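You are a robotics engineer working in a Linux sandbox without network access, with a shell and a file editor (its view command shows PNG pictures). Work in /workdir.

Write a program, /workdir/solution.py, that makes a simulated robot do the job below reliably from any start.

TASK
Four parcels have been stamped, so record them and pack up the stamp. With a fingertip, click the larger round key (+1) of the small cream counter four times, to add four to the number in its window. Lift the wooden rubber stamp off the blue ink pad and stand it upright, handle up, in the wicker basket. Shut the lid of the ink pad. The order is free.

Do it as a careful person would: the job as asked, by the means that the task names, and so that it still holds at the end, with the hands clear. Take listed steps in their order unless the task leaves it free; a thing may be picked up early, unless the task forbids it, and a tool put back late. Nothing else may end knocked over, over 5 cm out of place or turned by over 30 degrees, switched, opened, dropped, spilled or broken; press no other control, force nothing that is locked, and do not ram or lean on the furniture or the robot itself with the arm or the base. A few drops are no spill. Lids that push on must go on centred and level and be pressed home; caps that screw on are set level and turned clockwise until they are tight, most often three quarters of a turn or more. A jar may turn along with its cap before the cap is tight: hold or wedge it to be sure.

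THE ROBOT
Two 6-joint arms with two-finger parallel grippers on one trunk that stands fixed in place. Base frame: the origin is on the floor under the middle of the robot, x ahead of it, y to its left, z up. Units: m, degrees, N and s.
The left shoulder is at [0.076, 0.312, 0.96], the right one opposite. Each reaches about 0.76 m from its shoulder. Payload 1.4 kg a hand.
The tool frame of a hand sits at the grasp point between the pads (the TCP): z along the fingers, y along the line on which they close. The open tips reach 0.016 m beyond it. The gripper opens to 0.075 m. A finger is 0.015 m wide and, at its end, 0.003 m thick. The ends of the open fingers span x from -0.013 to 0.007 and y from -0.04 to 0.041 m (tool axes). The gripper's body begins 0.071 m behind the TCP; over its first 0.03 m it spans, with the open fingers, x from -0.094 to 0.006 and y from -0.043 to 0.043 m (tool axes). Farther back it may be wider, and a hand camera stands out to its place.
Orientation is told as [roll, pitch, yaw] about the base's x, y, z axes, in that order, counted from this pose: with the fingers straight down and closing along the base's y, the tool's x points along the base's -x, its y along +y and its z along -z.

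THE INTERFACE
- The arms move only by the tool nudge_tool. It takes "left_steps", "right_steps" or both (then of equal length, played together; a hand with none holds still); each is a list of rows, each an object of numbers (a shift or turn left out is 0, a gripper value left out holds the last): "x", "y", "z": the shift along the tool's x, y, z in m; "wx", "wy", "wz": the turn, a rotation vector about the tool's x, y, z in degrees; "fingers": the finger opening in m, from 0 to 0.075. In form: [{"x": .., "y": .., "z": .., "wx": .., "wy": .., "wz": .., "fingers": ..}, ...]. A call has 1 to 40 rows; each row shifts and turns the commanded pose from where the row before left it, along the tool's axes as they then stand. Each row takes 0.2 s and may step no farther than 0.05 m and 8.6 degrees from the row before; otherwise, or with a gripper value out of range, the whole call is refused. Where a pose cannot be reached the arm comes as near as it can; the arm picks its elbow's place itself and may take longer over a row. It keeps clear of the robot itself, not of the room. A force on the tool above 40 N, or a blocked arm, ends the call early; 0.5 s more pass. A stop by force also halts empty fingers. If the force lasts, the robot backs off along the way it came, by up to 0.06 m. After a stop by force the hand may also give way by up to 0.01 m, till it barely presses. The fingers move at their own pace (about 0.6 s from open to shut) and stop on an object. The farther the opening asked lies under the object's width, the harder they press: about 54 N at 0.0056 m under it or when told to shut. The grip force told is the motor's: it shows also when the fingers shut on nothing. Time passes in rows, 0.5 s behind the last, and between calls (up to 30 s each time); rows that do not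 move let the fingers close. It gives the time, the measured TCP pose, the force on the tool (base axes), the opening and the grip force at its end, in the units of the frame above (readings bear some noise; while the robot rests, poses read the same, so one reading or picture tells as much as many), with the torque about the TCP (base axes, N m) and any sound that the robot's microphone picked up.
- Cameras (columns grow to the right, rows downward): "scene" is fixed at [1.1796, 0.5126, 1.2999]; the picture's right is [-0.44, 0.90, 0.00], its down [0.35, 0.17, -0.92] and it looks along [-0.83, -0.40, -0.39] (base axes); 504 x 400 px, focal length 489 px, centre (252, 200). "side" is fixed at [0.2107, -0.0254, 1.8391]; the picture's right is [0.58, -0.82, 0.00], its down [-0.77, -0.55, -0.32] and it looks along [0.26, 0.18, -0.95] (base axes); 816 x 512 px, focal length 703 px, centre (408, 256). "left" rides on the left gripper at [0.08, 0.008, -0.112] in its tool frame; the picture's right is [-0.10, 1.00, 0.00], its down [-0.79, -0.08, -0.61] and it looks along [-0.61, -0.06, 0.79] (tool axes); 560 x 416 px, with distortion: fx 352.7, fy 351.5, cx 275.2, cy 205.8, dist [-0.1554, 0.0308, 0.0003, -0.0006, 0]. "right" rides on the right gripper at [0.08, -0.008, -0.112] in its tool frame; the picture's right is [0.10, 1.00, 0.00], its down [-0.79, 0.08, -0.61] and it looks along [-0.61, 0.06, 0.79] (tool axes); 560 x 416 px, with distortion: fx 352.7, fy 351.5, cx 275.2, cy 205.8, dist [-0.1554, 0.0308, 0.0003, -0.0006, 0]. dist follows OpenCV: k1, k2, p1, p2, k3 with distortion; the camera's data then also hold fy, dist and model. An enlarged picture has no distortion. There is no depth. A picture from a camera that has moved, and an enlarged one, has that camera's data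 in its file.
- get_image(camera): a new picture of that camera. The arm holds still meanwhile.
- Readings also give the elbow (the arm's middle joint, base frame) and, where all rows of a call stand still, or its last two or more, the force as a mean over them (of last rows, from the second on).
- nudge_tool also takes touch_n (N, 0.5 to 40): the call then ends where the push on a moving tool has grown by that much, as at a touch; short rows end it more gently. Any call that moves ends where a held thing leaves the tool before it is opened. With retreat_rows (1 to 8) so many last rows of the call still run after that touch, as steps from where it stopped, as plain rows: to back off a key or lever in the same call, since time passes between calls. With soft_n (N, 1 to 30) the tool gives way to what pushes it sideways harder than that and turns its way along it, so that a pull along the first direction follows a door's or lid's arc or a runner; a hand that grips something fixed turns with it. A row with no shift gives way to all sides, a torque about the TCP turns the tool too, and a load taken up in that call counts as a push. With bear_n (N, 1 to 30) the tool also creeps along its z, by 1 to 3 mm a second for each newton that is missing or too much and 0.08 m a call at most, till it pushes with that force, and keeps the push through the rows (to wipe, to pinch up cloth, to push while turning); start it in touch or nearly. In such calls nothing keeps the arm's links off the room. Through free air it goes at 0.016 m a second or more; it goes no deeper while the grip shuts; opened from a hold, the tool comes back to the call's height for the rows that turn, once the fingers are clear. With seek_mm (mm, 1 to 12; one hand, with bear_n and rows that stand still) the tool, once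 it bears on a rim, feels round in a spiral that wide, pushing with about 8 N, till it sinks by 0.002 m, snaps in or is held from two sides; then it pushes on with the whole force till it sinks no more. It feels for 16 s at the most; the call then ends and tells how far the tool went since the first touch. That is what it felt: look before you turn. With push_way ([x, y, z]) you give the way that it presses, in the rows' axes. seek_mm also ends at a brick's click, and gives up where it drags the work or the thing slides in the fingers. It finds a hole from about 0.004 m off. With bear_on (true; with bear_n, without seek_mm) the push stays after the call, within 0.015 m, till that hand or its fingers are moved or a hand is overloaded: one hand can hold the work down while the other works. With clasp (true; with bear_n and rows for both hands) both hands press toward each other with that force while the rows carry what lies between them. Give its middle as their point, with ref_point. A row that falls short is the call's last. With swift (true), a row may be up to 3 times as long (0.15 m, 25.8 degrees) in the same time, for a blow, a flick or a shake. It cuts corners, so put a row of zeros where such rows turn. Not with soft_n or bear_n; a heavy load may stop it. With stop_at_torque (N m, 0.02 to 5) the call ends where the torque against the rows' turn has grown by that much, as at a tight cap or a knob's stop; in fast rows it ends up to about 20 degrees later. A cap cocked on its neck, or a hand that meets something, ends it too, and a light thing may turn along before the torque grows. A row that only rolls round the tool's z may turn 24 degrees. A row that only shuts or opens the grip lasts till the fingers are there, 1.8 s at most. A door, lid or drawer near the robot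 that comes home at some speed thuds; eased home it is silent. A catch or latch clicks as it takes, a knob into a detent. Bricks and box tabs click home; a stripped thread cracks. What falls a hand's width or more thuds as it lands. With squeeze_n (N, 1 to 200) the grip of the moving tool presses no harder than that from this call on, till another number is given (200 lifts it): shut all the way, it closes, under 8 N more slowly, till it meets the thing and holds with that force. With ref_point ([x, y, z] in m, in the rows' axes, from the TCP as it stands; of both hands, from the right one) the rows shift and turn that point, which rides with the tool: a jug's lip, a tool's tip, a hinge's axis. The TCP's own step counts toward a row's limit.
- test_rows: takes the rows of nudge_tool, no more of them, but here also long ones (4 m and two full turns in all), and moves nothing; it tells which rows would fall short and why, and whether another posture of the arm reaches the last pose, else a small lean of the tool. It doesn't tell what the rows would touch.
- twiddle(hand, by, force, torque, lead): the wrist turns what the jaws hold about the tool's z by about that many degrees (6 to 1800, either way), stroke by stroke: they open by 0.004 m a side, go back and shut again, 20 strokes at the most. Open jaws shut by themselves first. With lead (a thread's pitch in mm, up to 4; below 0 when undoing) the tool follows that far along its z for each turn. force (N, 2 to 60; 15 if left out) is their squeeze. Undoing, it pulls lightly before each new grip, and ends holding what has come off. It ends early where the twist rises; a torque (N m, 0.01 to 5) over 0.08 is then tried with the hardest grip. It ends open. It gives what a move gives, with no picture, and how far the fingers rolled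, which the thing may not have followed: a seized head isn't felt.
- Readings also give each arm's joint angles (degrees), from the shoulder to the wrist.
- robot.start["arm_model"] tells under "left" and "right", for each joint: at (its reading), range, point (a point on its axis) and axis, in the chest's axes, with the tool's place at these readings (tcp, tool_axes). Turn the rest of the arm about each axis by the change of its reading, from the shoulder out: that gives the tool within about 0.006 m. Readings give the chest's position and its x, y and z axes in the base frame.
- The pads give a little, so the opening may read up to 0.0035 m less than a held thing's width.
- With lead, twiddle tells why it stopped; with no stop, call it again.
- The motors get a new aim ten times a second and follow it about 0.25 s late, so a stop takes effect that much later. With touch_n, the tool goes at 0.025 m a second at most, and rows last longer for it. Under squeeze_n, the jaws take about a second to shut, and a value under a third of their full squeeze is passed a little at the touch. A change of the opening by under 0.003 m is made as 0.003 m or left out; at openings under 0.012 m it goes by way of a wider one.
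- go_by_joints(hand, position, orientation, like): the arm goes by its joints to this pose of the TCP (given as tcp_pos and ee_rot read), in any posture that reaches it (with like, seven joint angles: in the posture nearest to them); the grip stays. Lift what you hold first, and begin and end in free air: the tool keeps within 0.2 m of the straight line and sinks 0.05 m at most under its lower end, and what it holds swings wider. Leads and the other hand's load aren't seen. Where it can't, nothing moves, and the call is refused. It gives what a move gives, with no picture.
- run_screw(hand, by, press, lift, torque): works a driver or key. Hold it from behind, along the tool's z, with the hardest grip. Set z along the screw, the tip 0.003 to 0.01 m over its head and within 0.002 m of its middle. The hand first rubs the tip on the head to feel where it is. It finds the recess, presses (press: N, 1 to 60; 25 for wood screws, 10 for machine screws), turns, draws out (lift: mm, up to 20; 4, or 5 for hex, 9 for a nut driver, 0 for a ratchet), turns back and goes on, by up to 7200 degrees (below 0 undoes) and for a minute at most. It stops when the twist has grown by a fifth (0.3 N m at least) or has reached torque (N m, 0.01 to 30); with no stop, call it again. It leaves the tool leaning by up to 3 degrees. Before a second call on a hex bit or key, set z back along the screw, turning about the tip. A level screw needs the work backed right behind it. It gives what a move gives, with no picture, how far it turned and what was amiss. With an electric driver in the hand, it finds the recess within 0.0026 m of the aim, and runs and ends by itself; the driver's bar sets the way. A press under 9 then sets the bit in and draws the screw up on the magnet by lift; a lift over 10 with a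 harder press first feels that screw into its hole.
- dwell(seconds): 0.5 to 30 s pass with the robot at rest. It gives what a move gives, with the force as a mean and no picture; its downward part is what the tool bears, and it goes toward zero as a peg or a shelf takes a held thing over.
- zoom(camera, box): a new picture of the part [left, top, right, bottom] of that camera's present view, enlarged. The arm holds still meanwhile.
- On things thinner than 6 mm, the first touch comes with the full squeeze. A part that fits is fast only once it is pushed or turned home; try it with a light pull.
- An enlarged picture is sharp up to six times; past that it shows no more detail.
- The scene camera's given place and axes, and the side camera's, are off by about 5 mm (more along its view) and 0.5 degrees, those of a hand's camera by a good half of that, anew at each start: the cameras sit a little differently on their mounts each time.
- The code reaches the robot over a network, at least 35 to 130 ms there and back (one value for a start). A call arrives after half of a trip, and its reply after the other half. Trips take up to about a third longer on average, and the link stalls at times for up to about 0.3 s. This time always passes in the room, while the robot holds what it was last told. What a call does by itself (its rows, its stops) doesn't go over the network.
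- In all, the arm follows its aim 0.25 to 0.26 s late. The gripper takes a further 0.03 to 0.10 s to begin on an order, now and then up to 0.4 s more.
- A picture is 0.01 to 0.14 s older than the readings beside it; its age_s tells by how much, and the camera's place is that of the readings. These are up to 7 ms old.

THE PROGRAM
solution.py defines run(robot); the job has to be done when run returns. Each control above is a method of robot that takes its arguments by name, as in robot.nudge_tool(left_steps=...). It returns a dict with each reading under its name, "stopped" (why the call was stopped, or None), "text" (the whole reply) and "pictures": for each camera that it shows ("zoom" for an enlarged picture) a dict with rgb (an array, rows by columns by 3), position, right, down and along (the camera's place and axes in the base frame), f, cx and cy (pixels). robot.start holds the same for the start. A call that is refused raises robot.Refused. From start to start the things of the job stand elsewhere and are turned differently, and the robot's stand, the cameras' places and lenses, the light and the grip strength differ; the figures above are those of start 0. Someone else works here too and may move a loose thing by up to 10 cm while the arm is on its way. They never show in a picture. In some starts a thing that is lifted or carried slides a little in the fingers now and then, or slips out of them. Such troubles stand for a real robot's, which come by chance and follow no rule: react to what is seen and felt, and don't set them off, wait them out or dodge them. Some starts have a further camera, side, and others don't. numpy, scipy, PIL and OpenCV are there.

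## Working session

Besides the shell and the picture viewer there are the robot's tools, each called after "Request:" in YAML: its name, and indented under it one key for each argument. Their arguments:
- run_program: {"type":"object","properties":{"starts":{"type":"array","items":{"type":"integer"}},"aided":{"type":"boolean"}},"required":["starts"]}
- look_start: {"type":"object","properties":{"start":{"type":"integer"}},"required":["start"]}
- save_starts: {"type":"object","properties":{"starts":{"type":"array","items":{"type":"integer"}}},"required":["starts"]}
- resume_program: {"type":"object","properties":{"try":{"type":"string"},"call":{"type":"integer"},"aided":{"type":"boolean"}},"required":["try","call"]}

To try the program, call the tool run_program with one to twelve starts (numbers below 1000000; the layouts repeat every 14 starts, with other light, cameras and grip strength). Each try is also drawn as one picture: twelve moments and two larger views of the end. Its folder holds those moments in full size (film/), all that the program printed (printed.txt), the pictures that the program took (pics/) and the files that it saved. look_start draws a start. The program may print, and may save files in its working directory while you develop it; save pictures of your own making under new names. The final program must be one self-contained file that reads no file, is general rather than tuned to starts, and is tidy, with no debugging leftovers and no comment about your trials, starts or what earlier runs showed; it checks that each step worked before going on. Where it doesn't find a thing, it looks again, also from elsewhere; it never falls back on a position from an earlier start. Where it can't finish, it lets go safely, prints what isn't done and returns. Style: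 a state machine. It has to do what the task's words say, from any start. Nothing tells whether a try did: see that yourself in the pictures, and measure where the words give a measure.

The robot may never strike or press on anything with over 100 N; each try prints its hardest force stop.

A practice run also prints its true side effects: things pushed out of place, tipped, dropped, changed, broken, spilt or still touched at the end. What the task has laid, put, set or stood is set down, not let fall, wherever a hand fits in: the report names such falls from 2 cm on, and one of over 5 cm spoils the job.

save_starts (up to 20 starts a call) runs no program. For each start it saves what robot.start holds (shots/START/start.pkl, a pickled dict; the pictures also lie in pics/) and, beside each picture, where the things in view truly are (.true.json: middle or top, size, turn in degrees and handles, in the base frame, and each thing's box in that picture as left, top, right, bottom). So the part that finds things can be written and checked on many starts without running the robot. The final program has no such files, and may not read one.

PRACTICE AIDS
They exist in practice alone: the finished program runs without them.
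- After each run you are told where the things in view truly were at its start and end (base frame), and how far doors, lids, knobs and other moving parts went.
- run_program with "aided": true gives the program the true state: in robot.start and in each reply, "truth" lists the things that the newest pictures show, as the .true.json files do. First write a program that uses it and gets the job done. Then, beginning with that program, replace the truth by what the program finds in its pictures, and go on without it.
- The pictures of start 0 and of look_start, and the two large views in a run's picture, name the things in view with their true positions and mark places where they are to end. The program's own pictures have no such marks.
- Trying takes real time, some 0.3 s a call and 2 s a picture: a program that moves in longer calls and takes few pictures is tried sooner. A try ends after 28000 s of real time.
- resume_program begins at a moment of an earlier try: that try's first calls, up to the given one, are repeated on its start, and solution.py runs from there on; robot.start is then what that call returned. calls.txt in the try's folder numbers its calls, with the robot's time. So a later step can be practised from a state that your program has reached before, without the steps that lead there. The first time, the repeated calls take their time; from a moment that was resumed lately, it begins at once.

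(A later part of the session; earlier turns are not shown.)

```bash
cd /workdir && cat src/a_base.py src/b_arm.py
```

```text
"""Click the counter four times, stand the stamp in the basket and shut the ink pad.

The readings of the arms are some millimetres and degrees off, so every thing is first
found roughly in wide pictures and then measured against the fingertips in close pictures
of the hand that is to touch it. Units: metres and degrees.
"""
import contextlib
import itertools
from dataclasses import dataclass, replace
from enum import Enum, auto

import cv2
import numpy as np
from scipy import ndimage
from scipy.spatial.transform import Rotation

UP = np.array([0.0, 0.0, 1.0])
TABLE = 0.78


class Trouble(Exception):
    """A step has not worked; the state machine decides what follows."""


# ---------------------------------------------------------------- geometry

def turn(axes, degrees):
    return Rotation.from_euler(axes, degrees, degrees=True).as_matrix()


def unit(v):
    return v / np.maximum(np.linalg.norm(v, axis=-1, keepdims=True), 1e-12)


def wrap(degrees, period=360.0):
    return (degrees + period / 2) % period - period / 2


def tool_axes(roll, pitch, yaw):
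    return turn("xyz", [roll, pitch, yaw]) @ np.diag([-1.0, 1.0, -1.0])


def leaning(tilt, yaw):
    """Tool axes with level jaws and the fingers leaning by tilt from straight down towards yaw."""
    return tool_axes(0, -tilt, yaw)


@dataclass
class Pose:
    """A frame: its origin and its axes (columns) in the base frame."""
    p: np.ndarray
    R: np.ndarray

    @staticmethod
    def flat(x, y, yaw, z=TABLE):
        return Pose(np.array([x, y, z], float), turn("z", yaw))

    @property
    def yaw(self):
        return np.degrees(np.arctan2(self.R[1, 0], self.R[0, 0]))

    def out(self, points):
        return np.asarray(points, float) @ self.R.T + self.p

    def into(self, points):
        return (np.asarray(points, float) - self.p) @ self.R

    def shifted(self, by):
        return Pose(self.p + by, self.R)

    def towards(self, other, share):
        twist = Rotation.from_matrix(self.R.T @ other.R).as_rotvec()
        return Pose(self.p + share * (other.p - self.p),
                    self.R @ Rotation.from_rotvec(share * twist).as_matrix())

    def angle_to(self, other):
        return np.degrees(Rotation.from_matrix(self.R.T @ other.R).magnitude())

    def __matmul__(self, other):
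        return Pose(self.out(other.p), self.R @ other.R)

    def inverse(self):
        return Pose(-self.p @ self.R, self.R.T)


ORIGIN = Pose(np.zeros(3), np.eye(3))


def varied(pose, x, pivot):
    """The pose shifted by x[:3] and turned about the pivot by x[3:6] (degrees, base axes)."""
    R = Rotation.from_rotvec(x[3:6], degrees=True).as_matrix()
    return Pose(pivot + R @ (pose.p - pivot) + x[:3], R @ pose.R)


def holding(R, point, at):
    """The tool pose with axes R that has this point of the tool at that place."""
    return Pose(at - R @ point, R)


def camera_of(picture):
    axes = np.column_stack([picture[key] for key in ("right", "down", "along")])
    return Pose(np.array(picture["position"], float), Rotation.from_matrix(axes).as_matrix())


def grid(*lines):
    return np.array(list(itertools.product(*lines)), float)


# ---------------------------------------------------------------- arms

OPEN = 0.075
JOINTS = [0, 1, 3, 4, 5, 6]
JOINT_LAG = np.array([0.2, 0.6, 0.45, 0.5, 0.3, 0.35])  # how far friction keeps each joint behind its aim
LEAST_ELBOW = 18.0


class Arm:
    """One arm: its kinematics, where its tool is and where it was last told to go.

    All poses are the tool's true ones, as far as the hand's pictures have shown the readings' error.
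    """

    def __init__(self, robot, side):
        self.robot, self.side = robot, side
        model = robot.start["arm_model"][side]
        chest = Pose(np.array(robot.start["chest position"]), np.array(robot.start["chest axes"]).T)
        self.zero = np.array(model["at"])[JOINTS]
        self.points = chest.out(np.array(model["point"])[JOINTS])
        self.axes = unit(np.array(model["axis"])[JOINTS] @ chest.R.T)
        self.zero_pose = chest @ Pose(np.array(model["tcp"]), Rotation.from_matrix(model["tool_axes"]).as_matrix().T)
        self.limits = np.array(model["range"])[JOINTS] + [3.0, -3.0]
        self.limits[2, 0] = LEAST_ELBOW
        self.error = ORIGIN
        self.read(robot.start)
        self.aim = self.pose
        self.given_mount = self.mount = self.pose.inverse() @ camera_of(robot.start["pictures"][side])
        self.mount_support = 0.0

    def read(self, reply):
        self.pose = Pose(np.array(reply[self.side + "_tcp_pos"]), tool_axes(*reply[self.side + "_ee_rot"])) @ self.error
        self.joints = np.array(reply[self.side + "_joint angles"])[JOINTS]
        self.gap = reply[self.side + "_finger_gap"]
        self.heard = str(reply.get("heard", ""))

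    def correct(self, true_pose):
        """Take note that the tool truly stands at this pose."""
        change = self.pose.inverse() @ true_pose
        change = Pose(change.p, Rotation.from_matrix(change.R).as_matrix())
        self.pose, self.aim, self.error, self.zero_pose = (pose @ change for pose in (self.pose, self.aim, self.error, self.zero_pose))

    def heading(self, point):
        """The direction in which this arm points when it reaches for the point."""
        dx, dy = point[:2] - self.points[0, :2]
        return np.degrees(np.arctan2(dy, dx))

    def forward(self, joints):
        """Tool places, tool axes and Jacobians (per radian) for rows of joint angles."""
        R = np.tile(np.eye(3), (len(joints), 1, 1))
        shift = np.zeros((len(joints), 3))
        lines = []
        for point, axis, angle in zip(self.points, self.axes, np.radians(joints - self.zero).T):
            lines.append((R @ point + shift, R @ axis))
            R = R @ Rotation.from_rotvec(angle[:, None] * axis).as_matrix()
            shift = lines[-1][0] - R @ point
        p = R @ self.zero_pose.p + shift
        jacobian = np.stack([np.hstack([np.cross(axis, p - point), axis]) for point, axis in lines], axis=2)
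        return p, R @ self.zero_pose.R, jacobian

    def solve(self, poses):
        """Joint angles for each pose, and whether they reach it."""
        goal_p, goal_R = np.array([t.p for t in poses]), np.array([t.R for t in poses])
        joints = np.tile(self.zero, (len(poses), 1))
        for _ in range(22):
            p, R, jacobian = self.forward(joints)
            miss = np.hstack([goal_p - p, Rotation.from_matrix(goal_R @ R.transpose(0, 2, 1)).as_rotvec()])
            back = jacobian.transpose(0, 2, 1)
            step = np.degrees(np.linalg.solve(back @ jacobian + 1e-5 * np.eye(6), back @ miss[..., None])[..., 0])
            step /= np.maximum(1.0, np.abs(step).max(axis=1, keepdims=True) / 15)
            joints = np.clip(joints + step, *self.limits.T)
        return joints, np.linalg.norm(miss * [1, 1, 1, 0.1, 0.1, 0.1], axis=1) < 5e-4

    def reaches(self, poses, elbow=LEAST_ELBOW):
        joints, reached = self.solve(poses)
        return reached & (joints[:, 2] >= elbow)

    def row(self, start, goal):
        """The row from start to goal, in the 0.1 mm and 0.01 degrees that the robot takes, and where it truly leads."""
        change = self.error @ start.inverse() @ goal @ self.error.inverse()
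        shift, twist = change.p.round(4), Rotation.from_matrix(change.R).as_rotvec(degrees=True).round(2)
        change = Pose(shift, Rotation.from_rotvec(twist, degrees=True).as_matrix())
        return (dict(zip(("x", "y", "z", "wx", "wy", "wz"), map(float, (*shift, *twist)))),
                start @ self.error.inverse() @ change @ self.error)

    def follow(self, poses, step=0.03, fingers=None, **options):
        """Go through the poses in straight lines, by so many metres a row."""
        rows, last = [], self.aim
        for first, pose in zip([self.aim] + poses, poses):
            count = int(max(1, np.ceil(np.linalg.norm(pose.p - first.p) / step), np.ceil(first.angle_to(pose) / 6)))
            for i in range(count):
                row, last = self.row(last, first.towards(pose, (i + 1) / count))
                rows.append((row if fingers is None else dict(row, fingers=fingers), last))
        for i in range(0, len(rows), 40):
            part = rows[i:i + 40]
            reply = self.robot.nudge_tool(**{self.side + "_steps": [row for row, _ in part]}, **options)
            self.read(reply)
            self.aim = part[-1][1]
            if reply["stopped"] or "out of reach" in reply["text"]:
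                self.aim = self.pose
                raise Trouble(f"the {self.side} hand did not get there: {reply['stopped'] or 'out of reach'}")

    def go(self, pose, **options):
        self.follow([pose], **options)

    def set_fingers(self, opening, **options):
        self.follow([self.aim], fingers=opening, **options)

    def offset(self, a, b):
        """The joint turns (degrees) that lead from pose a to the near pose b."""
        jacobian = self.forward(self.joints[None])[2][0]
        change = np.hstack([b.p - a.p, Rotation.from_matrix(b.R @ a.R.T).as_rotvec()])
        return np.degrees(np.linalg.solve(jacobian, change))

    def led(self, pose, joints, lead):
        """The pose that lies so many degrees of each joint ahead of this one."""
        change = self.forward(joints[None])[2][0] @ np.radians(lead)
        return Pose(pose.p + change[:3], Rotation.from_rotvec(change[3:]).as_matrix() @ pose.R)

    def ahead(self, poses):
        """Aims that make the arm pass through these poses in spite of its friction."""
        joints, reached = self.solve(poses)
        if not reached.all():
            raise Trouble(f"a pose lies out of the {self.side} hand's reach")
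        turns = np.diff(np.vstack([self.joints, joints]), axis=0)
        return [self.led(pose, q, JOINT_LAG * np.clip(change / 0.2, -1, 1))
                for pose, q, change in zip(poses, joints, turns)]

    def settle(self, pose, within=0.0015, step=0.02):
        """Bring the tool's reading to the pose, making up for the friction of each joint."""
        self.follow(self.ahead([self.pose.towards(pose, 0.7), pose])[1:], step=step)
        for _ in range(4):
            if np.linalg.norm(self.pose.p - pose.p) < within:
                break
            missing, push = self.offset(self.pose, pose), self.offset(self.pose, self.aim)
            way = np.sign(missing)
            lead = way * np.clip(way * push, 0.7 * JOINT_LAG, 2.5 * JOINT_LAG)
            self.go(self.led(pose, self.joints, np.where(np.abs(missing) > 0.06, lead, 0.7 * push)), step=step)

    def swing(self, start, goal):
        """Poses from start to goal along which all joints turn evenly, so that each can be reached."""
        joints, reached = self.solve([start, goal])
        if not reached[1]:
            raise Trouble(f"a pose lies out of the {self.side} hand's reach")
        count = 2 + int(np.abs(joints[1] - joints[0]).max() / 4)
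        places, axes, _ = self.forward(np.linspace(*joints, count)[1:-1].reshape(-1, 6)) if count > 2 else ([], [], None)
        return [Pose(p, R) for p, R in zip(places, axes)] + [goal]

    def leant(self, poses, elbow=35.0):
        """The first of the poses that can be reached with the elbow bent that far."""
        reached = self.reaches(poses, elbow)
        if not reached.any():
            raise Trouble(f"a place lies out of the {self.side} hand's reach")
        return poses[reached.argmax()]

    def pointing(self, point, target, tilt=15, elbow=35.0):
        """The pose, leaning by tilt or as much more as it must, that has this point of the tool at the target."""
        return self.leant([holding(leaning(t, self.heading(target)), point, target) for t in np.arange(tilt, 66, 2.5)], elbow)

    def moved_to(self, pose, place):
        """The pose taken to another place, leaning farther where it must."""
        return self.leant([Pose(place, pose.R @ turn("y", -more)) for more in np.arange(0, 41, 2.5)], 25.0)
```

```bash
cd /workdir && cat src/c_room.py src/d_view.py
```

```text
# ---------------------------------------------------------------- the things' shapes
# Each thing's frame has its origin in the middle of its underside.
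# A shape is a list of convex parts, each an array of corner points.

COUNTER_HALF = np.array([0.040, 0.028, 0.010])       # x points from the keys to the window
KEY, KEY_RADIUS = np.array([-0.018, 0.008, 0.021]), 0.0104
ZERO_KEY, ZERO_KEY_RADIUS = np.array([-0.024, -0.0157, 0.021]), 0.0056
WINDOW = np.array([0.024, 0.0, 0.019])
PAD_HALF = np.array([0.035, 0.055, 0.006])           # x points to the hinge
HINGE = np.array([0.036, 0.0, 0.009])
LID_LENGTH, LID_THICK, LID_OPEN = 0.071, 0.0098, 105.0
BLOCK_HALF = np.array([0.016, 0.031, 0.010])         # the stamp's foot
KNOB, KNOB_RADIUS = np.array([0.0, 0.0, 0.061]), 0.016  # the widest part of its handle
BASKET_HEIGHT, BASKET_FLOOR = 0.100, 0.008
BASKET_FOOT, BASKET_RIM = np.array([0.093, 0.063]), np.array([0.110, 0.080])
BASKET_CORNER, BASKET_WALL = 0.035, 0.014

TIP = np.array([0.002, 0.0, 0.016])                  # where the shut fingers touch things
GRIP = np.array([-0.005, 0.0, -0.005])               # where the fingers hold the knob
WRIST = np.array([0.0, 0.0, -0.075])                 # the point about which the readings' error turns the tool


def ring(radius, height, middle=(0.0, 0.0), count=24):
    angles = np.arange(count) * 2 * np.pi / count
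    return np.column_stack([middle[0] + radius * np.cos(angles), middle[1] + radius * np.sin(angles),
                            np.full(count, height)])


def revolved(*profile, middle=(0.0, 0.0)):
    return np.vstack([ring(radius, height, middle) for radius, height in profile])


def rounded_box(middle, half, radius):
    ways = unit(grid((0, 1), (0, 1), (0, 1))[1:])
    corners = grid((-1, 1), (-1, 1), (-1, 1))
    return (middle + corners[:, None] * (np.asarray(half) - radius + radius * ways)).reshape(-1, 3)


def oblong(half, radius, height):
    return np.vstack([ring(radius, height, corner * (half - radius)) for corner in grid((-1, 1), (-1, 1))])


def placed(pose, parts):
    return [pose.out(part) for part in parts]


def lid_frame(angle):
    """The lid's frame on the pad: x from the hinge to the free edge, z out through its inside."""
    return Pose(HINGE, turn("y", angle - 180))


COUNTER_SHAPE = [rounded_box([0, 0, 0.009], COUNTER_HALF, 0.0068)] + [
    revolved((radius, 0.019), (radius, key[2]), middle=key) for key, radius in ((KEY, KEY_RADIUS), (ZERO_KEY, ZERO_KEY_RADIUS))]
TRAY_SHAPE = [rounded_box([0, 0, 0.0047], [0.0335, 0.0548, 0.0047], 0.0025),
              rounded_box([0.038, 0, 0.007], [0.007, 0.052, 0.005], 0.002)]
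LID_SHAPE = [rounded_box([0.0358, 0, -0.005], [0.0349, 0.0545, 0.0048], 0.0028)]
STAMP_SHAPE = [rounded_box([0, 0, 0.0105], [0.016, 0.0313, 0.0083], 0.004),
               revolved((0.0075, 0.018), (0.0081, 0.046)),
               revolved((0.0083, 0.040), (0.0162, 0.0587), (0.0152, 0.0706), (0.0062, 0.0788))]
STAMP_COVER = [rounded_box(UP * BLOCK_HALF, BLOCK_HALF + 0.004, 0.001), revolved((0.012, 0.02), (0.02, 0.055), (0.02, 0.082))]
BASKET_SHAPE = [np.vstack([oblong(BASKET_FOOT, 0.023, 0.002), oblong(BASKET_RIM - 0.0015, 0.034, 0.093),
                           oblong(BASKET_RIM - 0.0065, 0.029, 0.098)])]


def pad_shape(lid):
    return TRAY_SHAPE + placed(lid_frame(lid), LID_SHAPE)


def finger_shapes(gap, sections=2):
    """The two fingers from their tips back, through so many cross-sections."""
    cuts = [grid((-0.0069, 0.0045), (0, 0.0025), [0.016]), grid((-0.0295, 0.0052), (0, 0.0073), [-0.014]),
            grid((-0.07, 0.007), (0, 0.034), [-0.06])]
    return [(np.vstack(cuts[:sections]) + [0, gap / 2, 0]) * [1, side, 1] for side in (-1, 1)]


def hand_shape(gap):
    return finger_shapes(gap, 3) + [grid((-0.09, 0.007), (-0.06, 0.06), (-0.058, -0.085))]


def box_distance(points, middle, half):
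    beyond = np.abs(points - middle) - half
    return np.linalg.norm(np.maximum(beyond, 0), axis=-1) + np.minimum(beyond.max(axis=-1), 0)


def basket_distance(points):
    """Distance to the basket's wall from points in its frame."""
    share = np.clip(points[..., 2:] / BASKET_HEIGHT, 0, 1)
    half = BASKET_FOOT + share * (BASKET_RIM - BASKET_FOOT) - BASKET_CORNER
    aside = box_distance(points[..., :2], 0, half) - BASKET_CORNER + BASKET_WALL / 2
    return np.hypot(aside, np.maximum(points[..., 2] - BASKET_HEIGHT + BASKET_WALL / 2, 0)) - BASKET_WALL / 2


def hand_balls(gap):
    """Balls (x, y, z, radius in the tool frame) that cover the fingers, the gripper and its camera."""
    finger = [(-0.002, 0.002, 0.011, 0.005), (-0.004, 0.003, -0.003, 0.008), (-0.008, 0.006, -0.022, 0.012),
              (-0.012, 0.010, -0.043, 0.017), (-0.012, 0.014, -0.062, 0.019), (-0.05, 0.010, -0.058, 0.018)]
    balls = [(x, side * (gap / 2 + y), z, r) for x, y, z, r in finger for side in (-1, 1)]
    balls += [(x, y, -0.088, 0.024) for x in (-0.016, -0.072) for y in (-0.024, 0.024)]
    return np.array(balls + [(-0.044, 0, -0.14, 0.036), (0.025, 0, -0.121, 0.01), (0.05, 0, -0.121, 0.01),
                             (0.087, 0, -0.121, 0.022)])


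STAMP_BALLS = grid((-0.009, 0.009), (-0.024, 0, 0.024), [0.008], [0.008])


@dataclass
class Room:
    """Where the things are believed to stand."""
    counter: Pose = None
    pad: Pose = None
    lid: float = LID_OPEN
    stamp: Pose = None
    basket: Pose = None

    def distance(self, points, but=()):
        """Distance from the points to the nearest thing, leaving out those named."""
        shapes = {
            "counter": lambda: box_distance(self.counter.into(points), UP * COUNTER_HALF, COUNTER_HALF),
            "pad": lambda: box_distance(self.pad.into(points), UP * PAD_HALF, PAD_HALF),
            "lid": lambda: box_distance((self.pad @ lid_frame(self.lid)).into(points),
                                        [LID_LENGTH / 2, 0, -LID_THICK / 2], [LID_LENGTH / 2, PAD_HALF[1], LID_THICK / 2]),
            "stamp": lambda: np.minimum(box_distance(self.stamp.into(points), UP * BLOCK_HALF, BLOCK_HALF),
                                        box_distance(self.stamp.into(points), UP * 0.04, UP * 0.023) - KNOB_RADIUS),
            "basket": lambda: basket_distance(self.basket.into(points)),
        }
        nearest = np.full(points.shape[:-1], np.inf) if "table" in but else points[..., 2] - TABLE
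        for name, shape in shapes.items():
            if name not in but and getattr(self, "pad" if name == "lid" else name) is not None:
                nearest = np.minimum(nearest, shape())
        return nearest

    def clearance(self, poses, balls, but=()):
        """For each pose, how far the balls that ride with it stay from the things."""
        points = np.array([pose.out(balls[:, :3]) for pose in poses])
        return (self.distance(points, but) - balls[:, 3]).min(axis=1)


# ---------------------------------------------------------------- pictures

@dataclass
class View:
    """A picture with its camera, the arm that carries the camera, if any, and the shapes that hide part of it."""
    rgb: np.ndarray
    camera: Pose
    focal: np.ndarray
    centre: np.ndarray
    bend: np.ndarray
    arm: Arm = None
    hiders: list = ()

    @staticmethod
    def of(picture):
        return View(picture["rgb"].astype(np.float32), camera_of(picture),
                    np.array([picture["f"], picture.get("fy", picture["f"])]),
                    np.array([picture["cx"], picture["cy"]]) - 0.5, np.array(picture.get("dist", np.zeros(5)), float))

    @property
    def size(self):
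        return np.array(self.rgb.shape[1::-1])

    def riding(self, arm, hold=None):
        """This view as it is taken by the arm where it stands, with its hand and what that holds in the way."""
        hiders = hand_shape(arm.gap) + ([] if hold is None else placed(hold, STAMP_COVER))
        return replace(self, camera=arm.pose @ arm.mount, arm=arm, hiders=placed(arm.pose, hiders))

    def project(self, points):
        local = self.camera.into(points)
        flat = local[..., :2] / np.maximum(local[..., 2:], 0.01)
        square = np.minimum((flat ** 2).sum(axis=-1, keepdims=True), 2.0)
        return self.centre + self.focal * flat * (1 + self.bend[0] * square + self.bend[1] * square ** 2)

    def scale(self, point):
        """Pixels per metre at the point's distance."""
        return self.focal[0] / max(self.camera.into(point)[2], 0.05)

    def shows(self, pixels, margin=0.0):
        return ((pixels >= margin) & (pixels <= self.size - 1 - margin)).all(axis=-1)


def sample(image, pixels):
    """The image's values at a two-dimensional array of pixels."""
    return cv2.remap(image, pixels.astype(np.float32), None, cv2.INTER_LINEAR, borderMode=cv2.BORDER_REPLICATE)


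def blur(image, sigma):
    return cv2.GaussianBlur(image, (0, 0), max(sigma, 0.3))


def ramp(values, low, high):
    return np.clip((values - low) / (high - low), 0, 1)


def darkness(view):
    return -np.log(view.rgb.max(axis=2) + 40)


def paleness(view):
    """High on the cream counter, middling on wood and low on the counter's keys."""
    return np.log(blur(view.rgb[..., 2], 0.6) + 20)


def blueness(view, low=-0.25, high=0.45):
    red, green, blue = cv2.split(blur(view.rgb, 0.7) + 8)
    return ramp(np.log(blue / np.maximum(red, green)), low, high)


def disc(radius):
    return cv2.getStructuringElement(cv2.MORPH_ELLIPSE, (2 * int(radius) + 3,) * 2)


def wicker(view, scale):
    """High where tan ridges and dark gaps alternate, at so many pixels per metre."""
    light = blur(np.log(view.rgb[..., 1] + 20), 0.0004 * scale)
    sigma = max(1.2, 0.003 * scale)
    rough = np.minimum(*(blur(cv2.morphologyEx(light, hat, disc(0.004 * scale)), sigma)
                         for hat in (cv2.MORPH_BLACKHAT, cv2.MORPH_TOPHAT)))
    red, green, blue = cv2.split(np.log(blur(view.rgb, sigma) + 10))
    tan = ramp(red - blue, 0.15, 0.35) * ramp((red - green) / np.maximum(red - blue, 0.05), 0.7, 0.55)
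    sharpness = float(np.clip(np.percentile(rough * tan, 98) / 0.36, 0.4, 1.1))
    return cv2.morphologyEx(ramp(rough / sharpness, 0.03, 0.1) * tan, cv2.MORPH_CLOSE, disc(0.005 * scale))


def colours(view):
    """Brightness and two colour ratios, for edges whose two sides may be of any kind."""
    red, green, blue = cv2.split(np.log(blur(view.rgb, 0.7) + 25))
    return np.dstack([1.5 * green, 2 * (red - blue), 3 * (red - green)])


# ---------------------------------------------------------------- fitting outlines

def hull(view, part):
    """The indices of the part's corners that form its outline, and their pixels."""
    pixels = view.project(part).astype(np.float32)
    order = cv2.convexHull(pixels, returnPoints=False)[:, 0]
    return order, pixels[order]


def within(outline, pixels, margin=0.0):
    """Which pixels lie inside the convex outline grown by the margin."""
    along = unit(np.roll(outline, -1, axis=0) - outline)
    return ((((pixels[:, None] - outline) * along[:, ::-1]) @ [1, -1]) < margin).all(axis=1)


def mask_of(view, parts, grow=0):
    mask = np.zeros(view.rgb.shape[:2], np.uint8)
    for part in parts:
        cv2.fillConvexPoly(mask, np.clip(hull(view, part)[1] * 8, -1e5, 1e5).astype(np.int32), 1, shift=3)
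    return cv2.dilate(mask, np.ones((2 * grow + 1,) * 2, np.uint8)) > 0


def outline_points(view, parts, merged, spacing):
    """Points along the visible outline: weights on the stacked corners, outward normals and part numbers."""
    hulls = [hull(view, part) for part in parts]
    corners = np.vstack(parts)
    firsts = np.cumsum([0] + [len(part) for part in parts])
    weights, normals, numbers = [], [], []
    for number, (order, outline) in enumerate(hulls):
        sides = np.roll(outline, -1, axis=0) - outline
        ends = np.cumsum(np.append(0, np.linalg.norm(sides, axis=1)))
        at = np.interp(np.arange(0.5, ends[-1], max(spacing, ends[-1] / 400)), ends, np.arange(len(ends)))
        side = np.minimum(at.astype(int), len(order) - 1)
        mix = np.zeros((len(at), len(corners)))
        mix[np.arange(len(at)), firsts[number] + order[side]] = 1 - (at - side)
        mix[np.arange(len(at)), firsts[number] + np.roll(order, -1)[side]] += at - side
        pixels = view.project(mix @ corners)
        seen = view.shows(pixels, 3)
        for other, (_, cover) in enumerate(hulls):
            if merged and other != number:
                seen &= ~within(cover, pixels, 1.0)
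        for hider in view.hiders:
            seen &= ~within(hull(view, hider)[1], pixels, 5.0)
        weights.append(mix[seen])
        normals.append((unit(sides[side])[:, ::-1] * [1, -1])[seen])
        numbers.append(np.full(seen.sum(), number))
    return np.vstack(weights), np.vstack(normals), np.concatenate(numbers)


@dataclass
class Edges:
    """Matches outlines to a map of a picture that is higher inside them than outside."""
    view: View
    image: np.ndarray
    strong: float                # the step that counts as a full edge
    senses: tuple = None         # per part, for parts painted inside each other
    grain: float = 1.0           # how wide the map's edges are, in pixels

    def steps(self, pixels, across):
        """How strong the edge is at pixels[point, place]."""
        return (sample(self.image, pixels - across[:, None]) - sample(self.image, pixels + across[:, None])) / self.strong

    def outline(self, shape, x, spread, spacing):
        """Pixels along the outline of shape(x), a grain's step across it at each, and how the parameters move them."""
        parts = shape(x)
        weights, normals, numbers = outline_points(self.view, parts, self.senses is None, spacing)
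        normals = self.grain * normals * (1 if self.senses is None else np.array(self.senses)[numbers, None])
        pixels = self.view.project(weights @ np.vstack(parts))
        moves = [self.view.project(weights @ np.vstack(shape(x + way))) - pixels for way in np.diag(spread) / 100]
        return pixels, normals, 100 * np.stack(moves, axis=1)

    def search(self, shape, spread):
        """The parameters, out of many drawn from the spread, that lay the outline best on edges."""
        pixels, normals, moves = self.outline(shape, 0 * spread, spread, 6.0)
        if len(pixels) < 8:
            return 0 * spread
        random = np.random.default_rng(0)
        best, wander = np.zeros((40, len(spread))), np.linalg.norm(moves, axis=(1, 2)).mean() / self.grain
        for share in (1.0, 0.4, 0.2, 0.1, 0.05):
            tries = np.vstack([best, np.repeat(best, 40, axis=0) + share * random.normal(size=(1600, len(spread)))])
            steps = self.steps(pixels[:, None] + tries @ moves, max(1.5, share * wander / 6) * normals)
            best = tries[np.argsort(0.004 * (tries ** 2).sum(axis=1) - np.clip(steps, -0.3, 1).mean(axis=0))[:40]]
        return best[0] * spread

    def fit(self, shape, spread):
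        """Fit the parameters of shape(parameters), which are expected within about the spread from zero.

        Gives the parameters and the share of the outline that then lies on edges.
        """
        spread = np.asarray(spread, float)
        x = self.search(shape, spread)
        for reach in (7, 5, 4, 3):
            pixels, normals, moves = self.outline(shape, x, spread, 4.0)
            if len(pixels) < 12:
                return x, 0.0
            places = np.arange(-reach, reach + 0.1, 0.5)
            steps = self.steps(pixels[:, None] + places[:, None] * normals[:, None], 1.5 * normals)
            steps = ndimage.gaussian_filter1d(steps, 1.5, axis=1, mode="nearest")
            best = (np.tanh(steps / 3) * (1 - 0.5 * (places / reach) ** 2)).argmax(axis=1)
            peaks = steps[np.arange(len(best)), best]
            near = (np.maximum(steps - 0.6 * peaks[:, None], 0) + 1e-9) * (np.abs(places - places[best, None]) <= 2.5)
            gaps, strengths = near @ places / near.sum(axis=1), np.clip(peaks, 0, 1)
            slopes = (moves * normals[:, None]).sum(axis=2) / self.grain ** 2
            change = np.zeros(len(x))
            for tolerance in np.maximum(reach * np.array([0.7, 0.4, 0.25, 0.2]), 0.8):
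                trust = 0.2 * strengths ** 2 / (1 + ((gaps - slopes @ change) / tolerance) ** 2) ** 2 / tolerance ** 2
                change = np.linalg.solve(slopes.T @ (slopes * trust[:, None]) + np.eye(len(x)),
                                         slopes.T @ (trust * gaps) - x / spread)
            x = x + change * spread
        return x, np.mean(strengths * (np.abs(gaps - slopes @ change) < 1.6))


class SmoothEdges(Edges):
    """Matches the outline of a smooth thing before any background."""

    def steps(self, pixels, across):
        outside, inside, deeper = (sample(self.image, pixels - k * across[:, None]) for k in (-1, 1, 2.5))
        return (np.linalg.norm(inside - outside, axis=2) - np.linalg.norm(inside - deeper, axis=2)) / self.strong
```

```bash
cd /workdir && cat src/e_find.py src/f_read.py src/g_plan.py
```

```text
# ---------------------------------------------------------------- finding the things

REACHABLE = np.array([[0.25, -0.75], [0.80, 0.50]])  # the corners of the part of the table that is searched
WIDE = np.array([-0.07, 0.0, 0.225])                 # where a place lies in the tool frame for a wide look


def probes(*groups):
    """Rows of x, y, z and the value that a thing's map is expected to have there."""
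    return np.vstack([np.column_stack([points, np.full(len(points), value)]) for points, value in groups])


def frame_points(half, heights, count):
    """Points round an upright rectangle."""
    points = grid(np.linspace(-half[0], half[0], count), np.linspace(-half[1], half[1], count), heights)
    return points[np.isclose(np.abs(points[:, :2]), half).any(axis=1)]


def scan(view, image, marks, step):
    """Poses on the table at which the image correlates best with a thing's probes."""
    rim = int(np.linalg.norm(marks[:, :2], axis=1).max() / step) + 1
    xs, ys = (np.arange(low - rim * step, high + rim * step, step) for low, high in REACHABLE.T)
    free = (~mask_of(view, view.hiders, 3)).astype(np.float32)
    levels = {}
    for height in set(marks[:, 2]):
        pixels = view.project(np.dstack([*np.meshgrid(xs, ys, indexing="ij"), np.full((len(xs), len(ys)), TABLE + height)]))
        seen = sample(free, pixels) * view.shows(pixels)
        levels[height] = np.stack([seen, seen * sample(image, pixels), seen * sample(image, pixels) ** 2])
    yaws = np.arange(0, 360, 15)
    rows, columns = len(xs) - 2 * rim, len(ys) - 2 * rim
    scores = np.zeros((len(yaws), rows, columns), np.float32)
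    for score, yaw in zip(scores, yaws):
        cells = np.round(marks[:, :3] @ turn("z", yaw)[:2].T / step).astype(int) + rim
        sums = {value: np.zeros((3, rows, columns), np.float32) for value in set(marks[:, 3])}
        for (i, j), (height, value) in zip(cells, marks[:, 2:]):
            sums[value] += levels[height][:, i:i + rows, j:j + columns]
        (count, total, squares), (due, product, _) = sum(sums.values()), sum(v * s for v, s in sums.items())
        count = count + 1e-3
        variance = np.maximum(squares - total ** 2 / count, 0) + 0.03 * len(marks)
        score[:] = (product - due * total / count) / np.sqrt(variance * marks[:, 3].var() * len(marks))
    peaks = np.argwhere((scores == ndimage.maximum_filter(scores, (3, 7, 7), mode="wrap")) & (scores > 0.25))
    peaks = sorted(peaks, key=lambda peak: -scores[tuple(peak)])[:4]
    return [Pose.flat(xs[i + rim], ys[j + rim], yaws[k]) for k, i, j in peaks]


@dataclass
class Sighting:
    """A thing as fitted to one picture, and the motion that takes it to where the camera's pose made it seem."""
    pose: Pose
    support: float
    error: Pose
    lid: float


def best_of(sightings, enough):
    return max((seen for seen in sightings if seen.support > enough), key=lambda seen: seen.support, default=None)


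class Finder:
    """Finds one thing that rests on a level surface in one picture."""
    step = 0.01                # of the scan
    middle = 0.02 * UP
    viewpoint = 0.11 * UP      # where the middle lies in the tool frame for a close look
    enough = 0.55              # the share of its outline that has to lie on edges
    sure = 0.78                # the share that ends a search
    height_spread, lean_spread, lid_spread = 0.003, 3.0, ()

    def __init__(self, view, room):
        self.view, self.room = view, room

    def fit(self, guess, shift=0.012, twist=5.0, lid=None):
        """Fit the thing's place and turn together with the camera's height and lean."""
        arm, middle = self.view.arm, guess.out(self.middle)
        pivot, lean = (arm.pose.out(WRIST), self.lean_spread) if arm else (self.view.camera.p, 0.4)

        def sighting(x, support=0.0):
            error = varied(ORIGIN, [0, 0, *x[3:6], 0], pivot)
            eye, aim = error.into([self.view.camera.p, middle + [x[0], x[1], 0]])
            move = eye + (aim - eye) * (middle - eye)[2] / (aim - eye)[2] - middle
            return Sighting(varied(guess, [*move, 0, 0, x[2]], middle), support, error,
                            (self.room.lid if lid is None else lid) + sum(x[6:]))

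        def shape(x):
            seen = sighting(x)
            return placed(seen.error @ seen.pose, self.shape(seen.lid))

        return sighting(*self.edges.fit(shape, [shift, shift, twist, self.height_spread, lean, lean, *self.lid_spread]))

    def anywhere(self):
        return [self.fit(pose, 1.5 * self.step, 9.0) for pose in scan(self.view, self.marks(), self.probes(), self.step)]

    def near(self, guess):
        return [self.fit(guess)]

    def find(self, guess=None):
        """The thing near the guess or, failing that, anywhere in the picture; None if it does not show."""
        found = [] if guess is None else self.near(guess)
        if not best_of(found, self.sure):
            found += self.anywhere()
        return best_of(found, self.enough)


class CounterFinder(Finder):
    step = 0.004

    def __init__(self, view, room):
        super().__init__(view, room)
        self.edges = Edges(view, paleness(view), 0.25, senses=(1, -1, -1))

    def shape(self, lid):
        return COUNTER_SHAPE

    def marks(self):
        red, green, blue = cv2.split(np.log(blur(self.view.rgb, 0.6) + 20))
        wood = (red - blue > 0.25) & (red - green > 0.05) & (red > np.median(red))
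        level = np.median(blue[wood]) if wood.any() else np.median(blue)
        return ramp(blue - level, -0.05, 0.3) * ramp(red - blue, -0.15, -0.05)

    def probes(self):
        return probes(
            (np.vstack([ring(0.006, 0.02, KEY, 8), ring(0.002, 0.02, ZERO_KEY, 3)]), 0.0),
            (grid([WINDOW[0]], np.linspace(-0.01, 0.01, 5), [0.02]), 0.0),
            (np.vstack([grid((-0.001, 0.004, 0.009), np.linspace(-0.02, 0.02, 5), [0.02]), ring(0.015, 0.02, KEY, 8),
                        grid((0.018, 0.026, 0.034), (-0.022, 0.022), [0.02])]), 1.0),
            (frame_points(COUNTER_HALF[:2] + 0.009, [0.02], 6), 0.0))


class PadFinder(Finder):
    step, middle, viewpoint = 0.008, 0.03 * UP, 0.14 * UP
    lid_spread = (4.0,)

    def __init__(self, view, room):
        super().__init__(view, room)
        self.edges = Edges(view, blueness(view), 0.5)

    def shape(self, lid):
        return pad_shape(lid)

    def near(self, guess):
        found = [self.fit(guess)]
        if found[0].support < self.sure:
            found += [self.fit(guess, lid=lid) for lid in np.linspace(0, LID_OPEN, 8)]
        return found

    def marks(self):
        return blueness(self.view, 0.05, 0.35)

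    def probes(self):
        lid, across = lid_frame(self.room.lid), np.linspace(-0.047, 0.047, 5)
        return probes(
            (grid((-0.027, 0, 0.027), (-0.047, -0.035, 0.035, 0.047), [0.008]), 1.0),
            (lid.out(grid((0.02, 0.04, 0.062), across, [-0.005])), 1.0),
            (frame_points(PAD_HALF[:2] + 0.012, [0.008], 5), 0.0),
            (lid.out(np.vstack([grid((0.04, 0.062), (-0.067, 0.067), [-0.005]), grid([0.085], across, [-0.005])])), 0.0))


class BasketFinder(Finder):
    step, middle, viewpoint = 0.012, 0.06 * UP, WIDE
    enough, sure = 0.62, 0.85
    height_spread = 0.001

    def __init__(self, view, room):
        super().__init__(view, room)
        if view.arm and view.arm.error is not ORIGIN:    # its outline shows the hand's lean less well than the others' did
            self.lean_spread = 1.5
        scale = view.scale(room.basket.p + 0.06 * UP if room.basket else np.append(REACHABLE.mean(axis=0), TABLE))
        self.edges = Edges(view, wicker(view, scale), 0.5, grain=max(1.3, 0.003 * scale))

    def shape(self, lid):
        return BASKET_SHAPE

    def marks(self):
        return self.edges.image

    def probes(self):
        return probes(
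            (np.vstack([frame_points(BASKET_FOOT - 0.014, [0.01], 5), frame_points(BASKET_RIM - 0.018, [0.09], 6)]), 1.0),
            (np.vstack([frame_points(BASKET_FOOT + 0.02, [0.01], 5), frame_points(BASKET_RIM + 0.016, [0.09], 6)]), 0.0))


class StampFinder(Finder):
    middle = 0.04 * UP
    enough = 0.6

    def __init__(self, view, room):
        super().__init__(view, room)
        self.edges = SmoothEdges(view, colours(view), 0.15)

    def shape(self, lid):
        return STAMP_SHAPE

    def anywhere(self):
        return [self.fit(self.room.pad @ Pose.flat(0, y, 0, 2 * PAD_HALF[2]), 0.01, 15.0) for y in (0, -0.025, 0.025)]

    def in_hand(self, hold):
        """How the stamp sits in the tool frame, fitted from how it sat before."""
        def moved(x):
            return varied(hold, [x[0], 0, *x[1:]], hold.out(KNOB))

        x, support = self.edges.fit(lambda x: placed(self.view.arm.pose @ moved(x), STAMP_SHAPE), [0.003, 0.003, 3, 6, 4])
        return moved(x) if support > self.enough else None


FINDERS = {"counter": CounterFinder, "pad": PadFinder, "basket": BasketFinder, "stamp": StampFinder}


def align_camera(view):
    """Find from the open fingertips where the hand's camera truly sits on its mount."""
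    arm = view.arm
    stumps = np.array([(x, y, z) for x, z in ((0.001, -0.012), (-0.06, -0.05)) for y in (-0.07, 0.07)])
    edges = Edges(replace(view, camera=arm.given_mount, hiders=[stumps]), darkness(view), 0.35)
    shift, support = edges.fit(lambda x: [part - arm.given_mount.R @ x for part in finger_shapes(OPEN)], [0.002, 0.002, 0.005])
    if support > max(arm.mount_support, 0.5):
        arm.mount, arm.mount_support = arm.given_mount.shifted(arm.given_mount.R @ shift), support


# ---------------------------------------------------------------- reading the counter

DIGIT_PITCH = 0.0096
DIGIT_FACES = """
..+###+.. ...+++... ..+###+.. ..+###+.. .....+++. .+++++++. ..++##+.. +++++++++ ..+###+.. ..+###+..
.+##+##+. .+####... .+##+##+. .###+##+. ....+##+. .###++++. .+##+##+. +#######+ .##+++##. .###+##+.
.##+..##. .#++##... +##...##+ +##...##+ ...+###+. .##...... .##+..++. ......##+ +##...##+ +##..+##.
+##...##+ .+..##... .++...##+ ......##+ ...#++#+. .##...... +##...... .....+#+. +##...##+ +#+...##+
+##...+#+ ....##... .....+##. .....+##. ..+#.+#+. .##++++.. +#+.+++.. .....##.. .+#+.+##. +#+...+#+
+##...+#+ ....##... .....##+. ...+##+.. .+#+.+#+. +######+. +######+. ....+#+.. ..#####.. +##+.+##+
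+##...+#+ ....##... ...+##+.. ...++##+. .#+..+#+. .+++.+##+ +##+.+##+ ...+##... .+#+++#+. .+##+###+
+##...+#+ ....##... ..+##+... ......##+ +#+..+#+. ......+#+ +##...+#+ ...+#+... +##...+#+ ..+++++#+
.##...##+ ....##... .+##+.... .+....+#+ ######### ......+#+ +##...+#+ ...##.... +#+...+#+ ......+#+
.##+..##. ....##... .##+..... +##...##+ +++++###+ +#+...##+ .##+..##+ ..+##.... +##...+#+ .++..+##.
.+##+##+. .+++##+++ +#######+ .##++###+ .....+#+. .###+###. .+##++##. ..+#+.... .##+++##+ .##++##+.
..+###+.. .+######+ +#######+ .++####+. .....+#+. .++###++. ..+###++. ..+#+.... .++####+. .++###+..
"""
DIGITS = [cv2.resize(np.float32([[".+#".index(mark) for mark in row.split()[digit]] for row in DIGIT_FACES.strip().splitlines()]),
                     (36, 48), interpolation=cv2.INTER_CUBIC) for digit in range(10)]


def read_digit(view, counter, place):
    """The digit so many places to the right of the window's middle, or None if it is not clear."""
    down, right = (np.mgrid[-32:32, -24:24] + 0.5) / 4000
    points = counter.out(WINDOW - np.dstack([down, right + place * DIGIT_PITCH, 0 * down]))
    ink = -sample(view.rgb.mean(axis=2), view.project(points))
    matches = np.array([cv2.matchTemplate(ink, face, cv2.TM_CCOEFF_NORMED).max() for face in DIGITS])
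    second, best = np.sort(matches)[-2:]
    return int(matches.argmax()) if best > 0.8 and best - second > 0.03 else None


def read_number(view, counter):
    digits = [read_digit(view, counter, place) for place in (-1, 0, 1)]
    return None if None in digits else 100 * digits[0] + 10 * digits[1] + digits[2]


# ---------------------------------------------------------------- planning

GRIP_OPENING = 0.058
CARRY_HEIGHT = TABLE + 0.2       # of the tool, for the hanging stamp to clear the basket's rim


def line(start, goal, count=6):
    return [start.towards(goal, share) for share in np.linspace(0, 1, count)]


def backed(pose, distance):
    return pose.shifted(-distance * pose.R[:, 2])


def carried_balls(hold):
    return np.column_stack([hold.out(STAMP_BALLS[:, :3]), STAMP_BALLS[:, 3]])


def plan_set_down(arm, room, hold, spots):
    """The tool pose that stands the held stamp on the one of the spots with most room, and that room."""
    ahead = -hold.inverse().R[:, 0]
    natural = arm.heading(spots[0]) - np.degrees(np.arctan2(ahead[1], ahead[0]))
    choices = [(spot, twist) for spot in spots for twist in (0, -15, 15, -30, 30)]
    poses = [Pose(spot, turn("z", natural + twist)) @ hold.inverse() for spot, twist in choices]
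    space = np.min([room.clearance([pose.shifted(UP * rise) for pose in poses], balls, but)
                    for rise in (0, 0.03, 0.06)
                    for balls, but in ((hand_balls(GRIP_OPENING), ["stamp"]), (carried_balls(hold), ["stamp", "table"]))], axis=0)
    space[~arm.reaches(poses, 28.0)] = -1.0
    costs = [0.05 * np.linalg.norm(spot - spots[0]) + 1e-4 * abs(twist) for spot, twist in choices]
    best = np.argmax(np.minimum(space, 0.035) - costs)
    return poses[best], space[best]


def basket_spots(basket):
    return basket.out(grid((0, -0.015, 0.015, -0.03, 0.03), (0, -0.01, 0.01), [BASKET_FLOOR]))


def plan_grip(arm, room):
    """A pose with the fingers round the stamp's knob from which the stamp can be stood in the basket."""
    knob, choices = room.stamp.out(KNOB), []
    for tilt in range(15, 55, 5):
        twists = np.array([0, -8, 8, -16, 16, -25, 25, -35, 35, -45, 45])
        poses = [holding(leaning(tilt, arm.heading(knob) + twist), GRIP, knob) for twist in twists]
        space = room.clearance(poses, hand_balls(GRIP_OPENING), ["stamp"])
        space[~arm.reaches(poses, 30.0)] = -1.0
        best = np.argmax(np.minimum(space, 0.015) - 1e-4 * np.abs(twists))
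        _, space_there = plan_set_down(arm, room, poses[best].inverse() @ room.stamp, basket_spots(room.basket))
        choices.append((min(space[best], 0.8 * space_there, 0.012), -tilt, poses[best]))
        if choices[-1][0] >= 0.012:
            break
    space, _, pose = max(choices, key=lambda choice: choice[:2])
    if space < 0:
        raise Trouble("there is no way for the hand from the stamp to the basket")
    return pose


def lid_path(room, tilt, yaw, across):
    """Poses that bring the shut fingers down behind the lid, draw it forward by its edge and lay it down."""
    def touching(angle):
        lid = room.pad @ lid_frame(angle)
        if angle > 90 - tilt:
            return holding(leaning(tilt, yaw), np.array([0.004, 0, -0.002]), lid.out([LID_LENGTH, across, -LID_THICK]))
        return holding(leaning(tilt, yaw), TIP, lid.out([LID_LENGTH - 0.018, across, -LID_THICK]))

    first = touching(room.lid)
    behind = first.shifted(-0.013 * first.R[:, 0] if room.lid > 90 - tilt else -0.013 * (room.pad @ lid_frame(room.lid)).R[:, 2])
    return [backed(behind, 0.04), behind] + [touching(angle) for angle in np.linspace(room.lid, 0, 11)]


def plan_lid(arms, room):
    """The arm and the path that shut the lid with the least lean of the fingers."""
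    for tilt, arm, across, twist in itertools.product(range(15, 65, 5), arms, (0, -0.02, 0.02, -0.035, 0.035), (0, -15, 15)):
        path = lid_path(room, tilt, arm.heading(room.pad.out(HINGE + [0, across, 0])) + twist, across)
        if room.clearance(path, hand_balls(0), ["pad", "lid"]).min() > 0.012 and arm.reaches(path[:3] + path[-1:], 30.0).all():
            return arm, path
    raise Trouble("there is no way for a hand round the lid")
```

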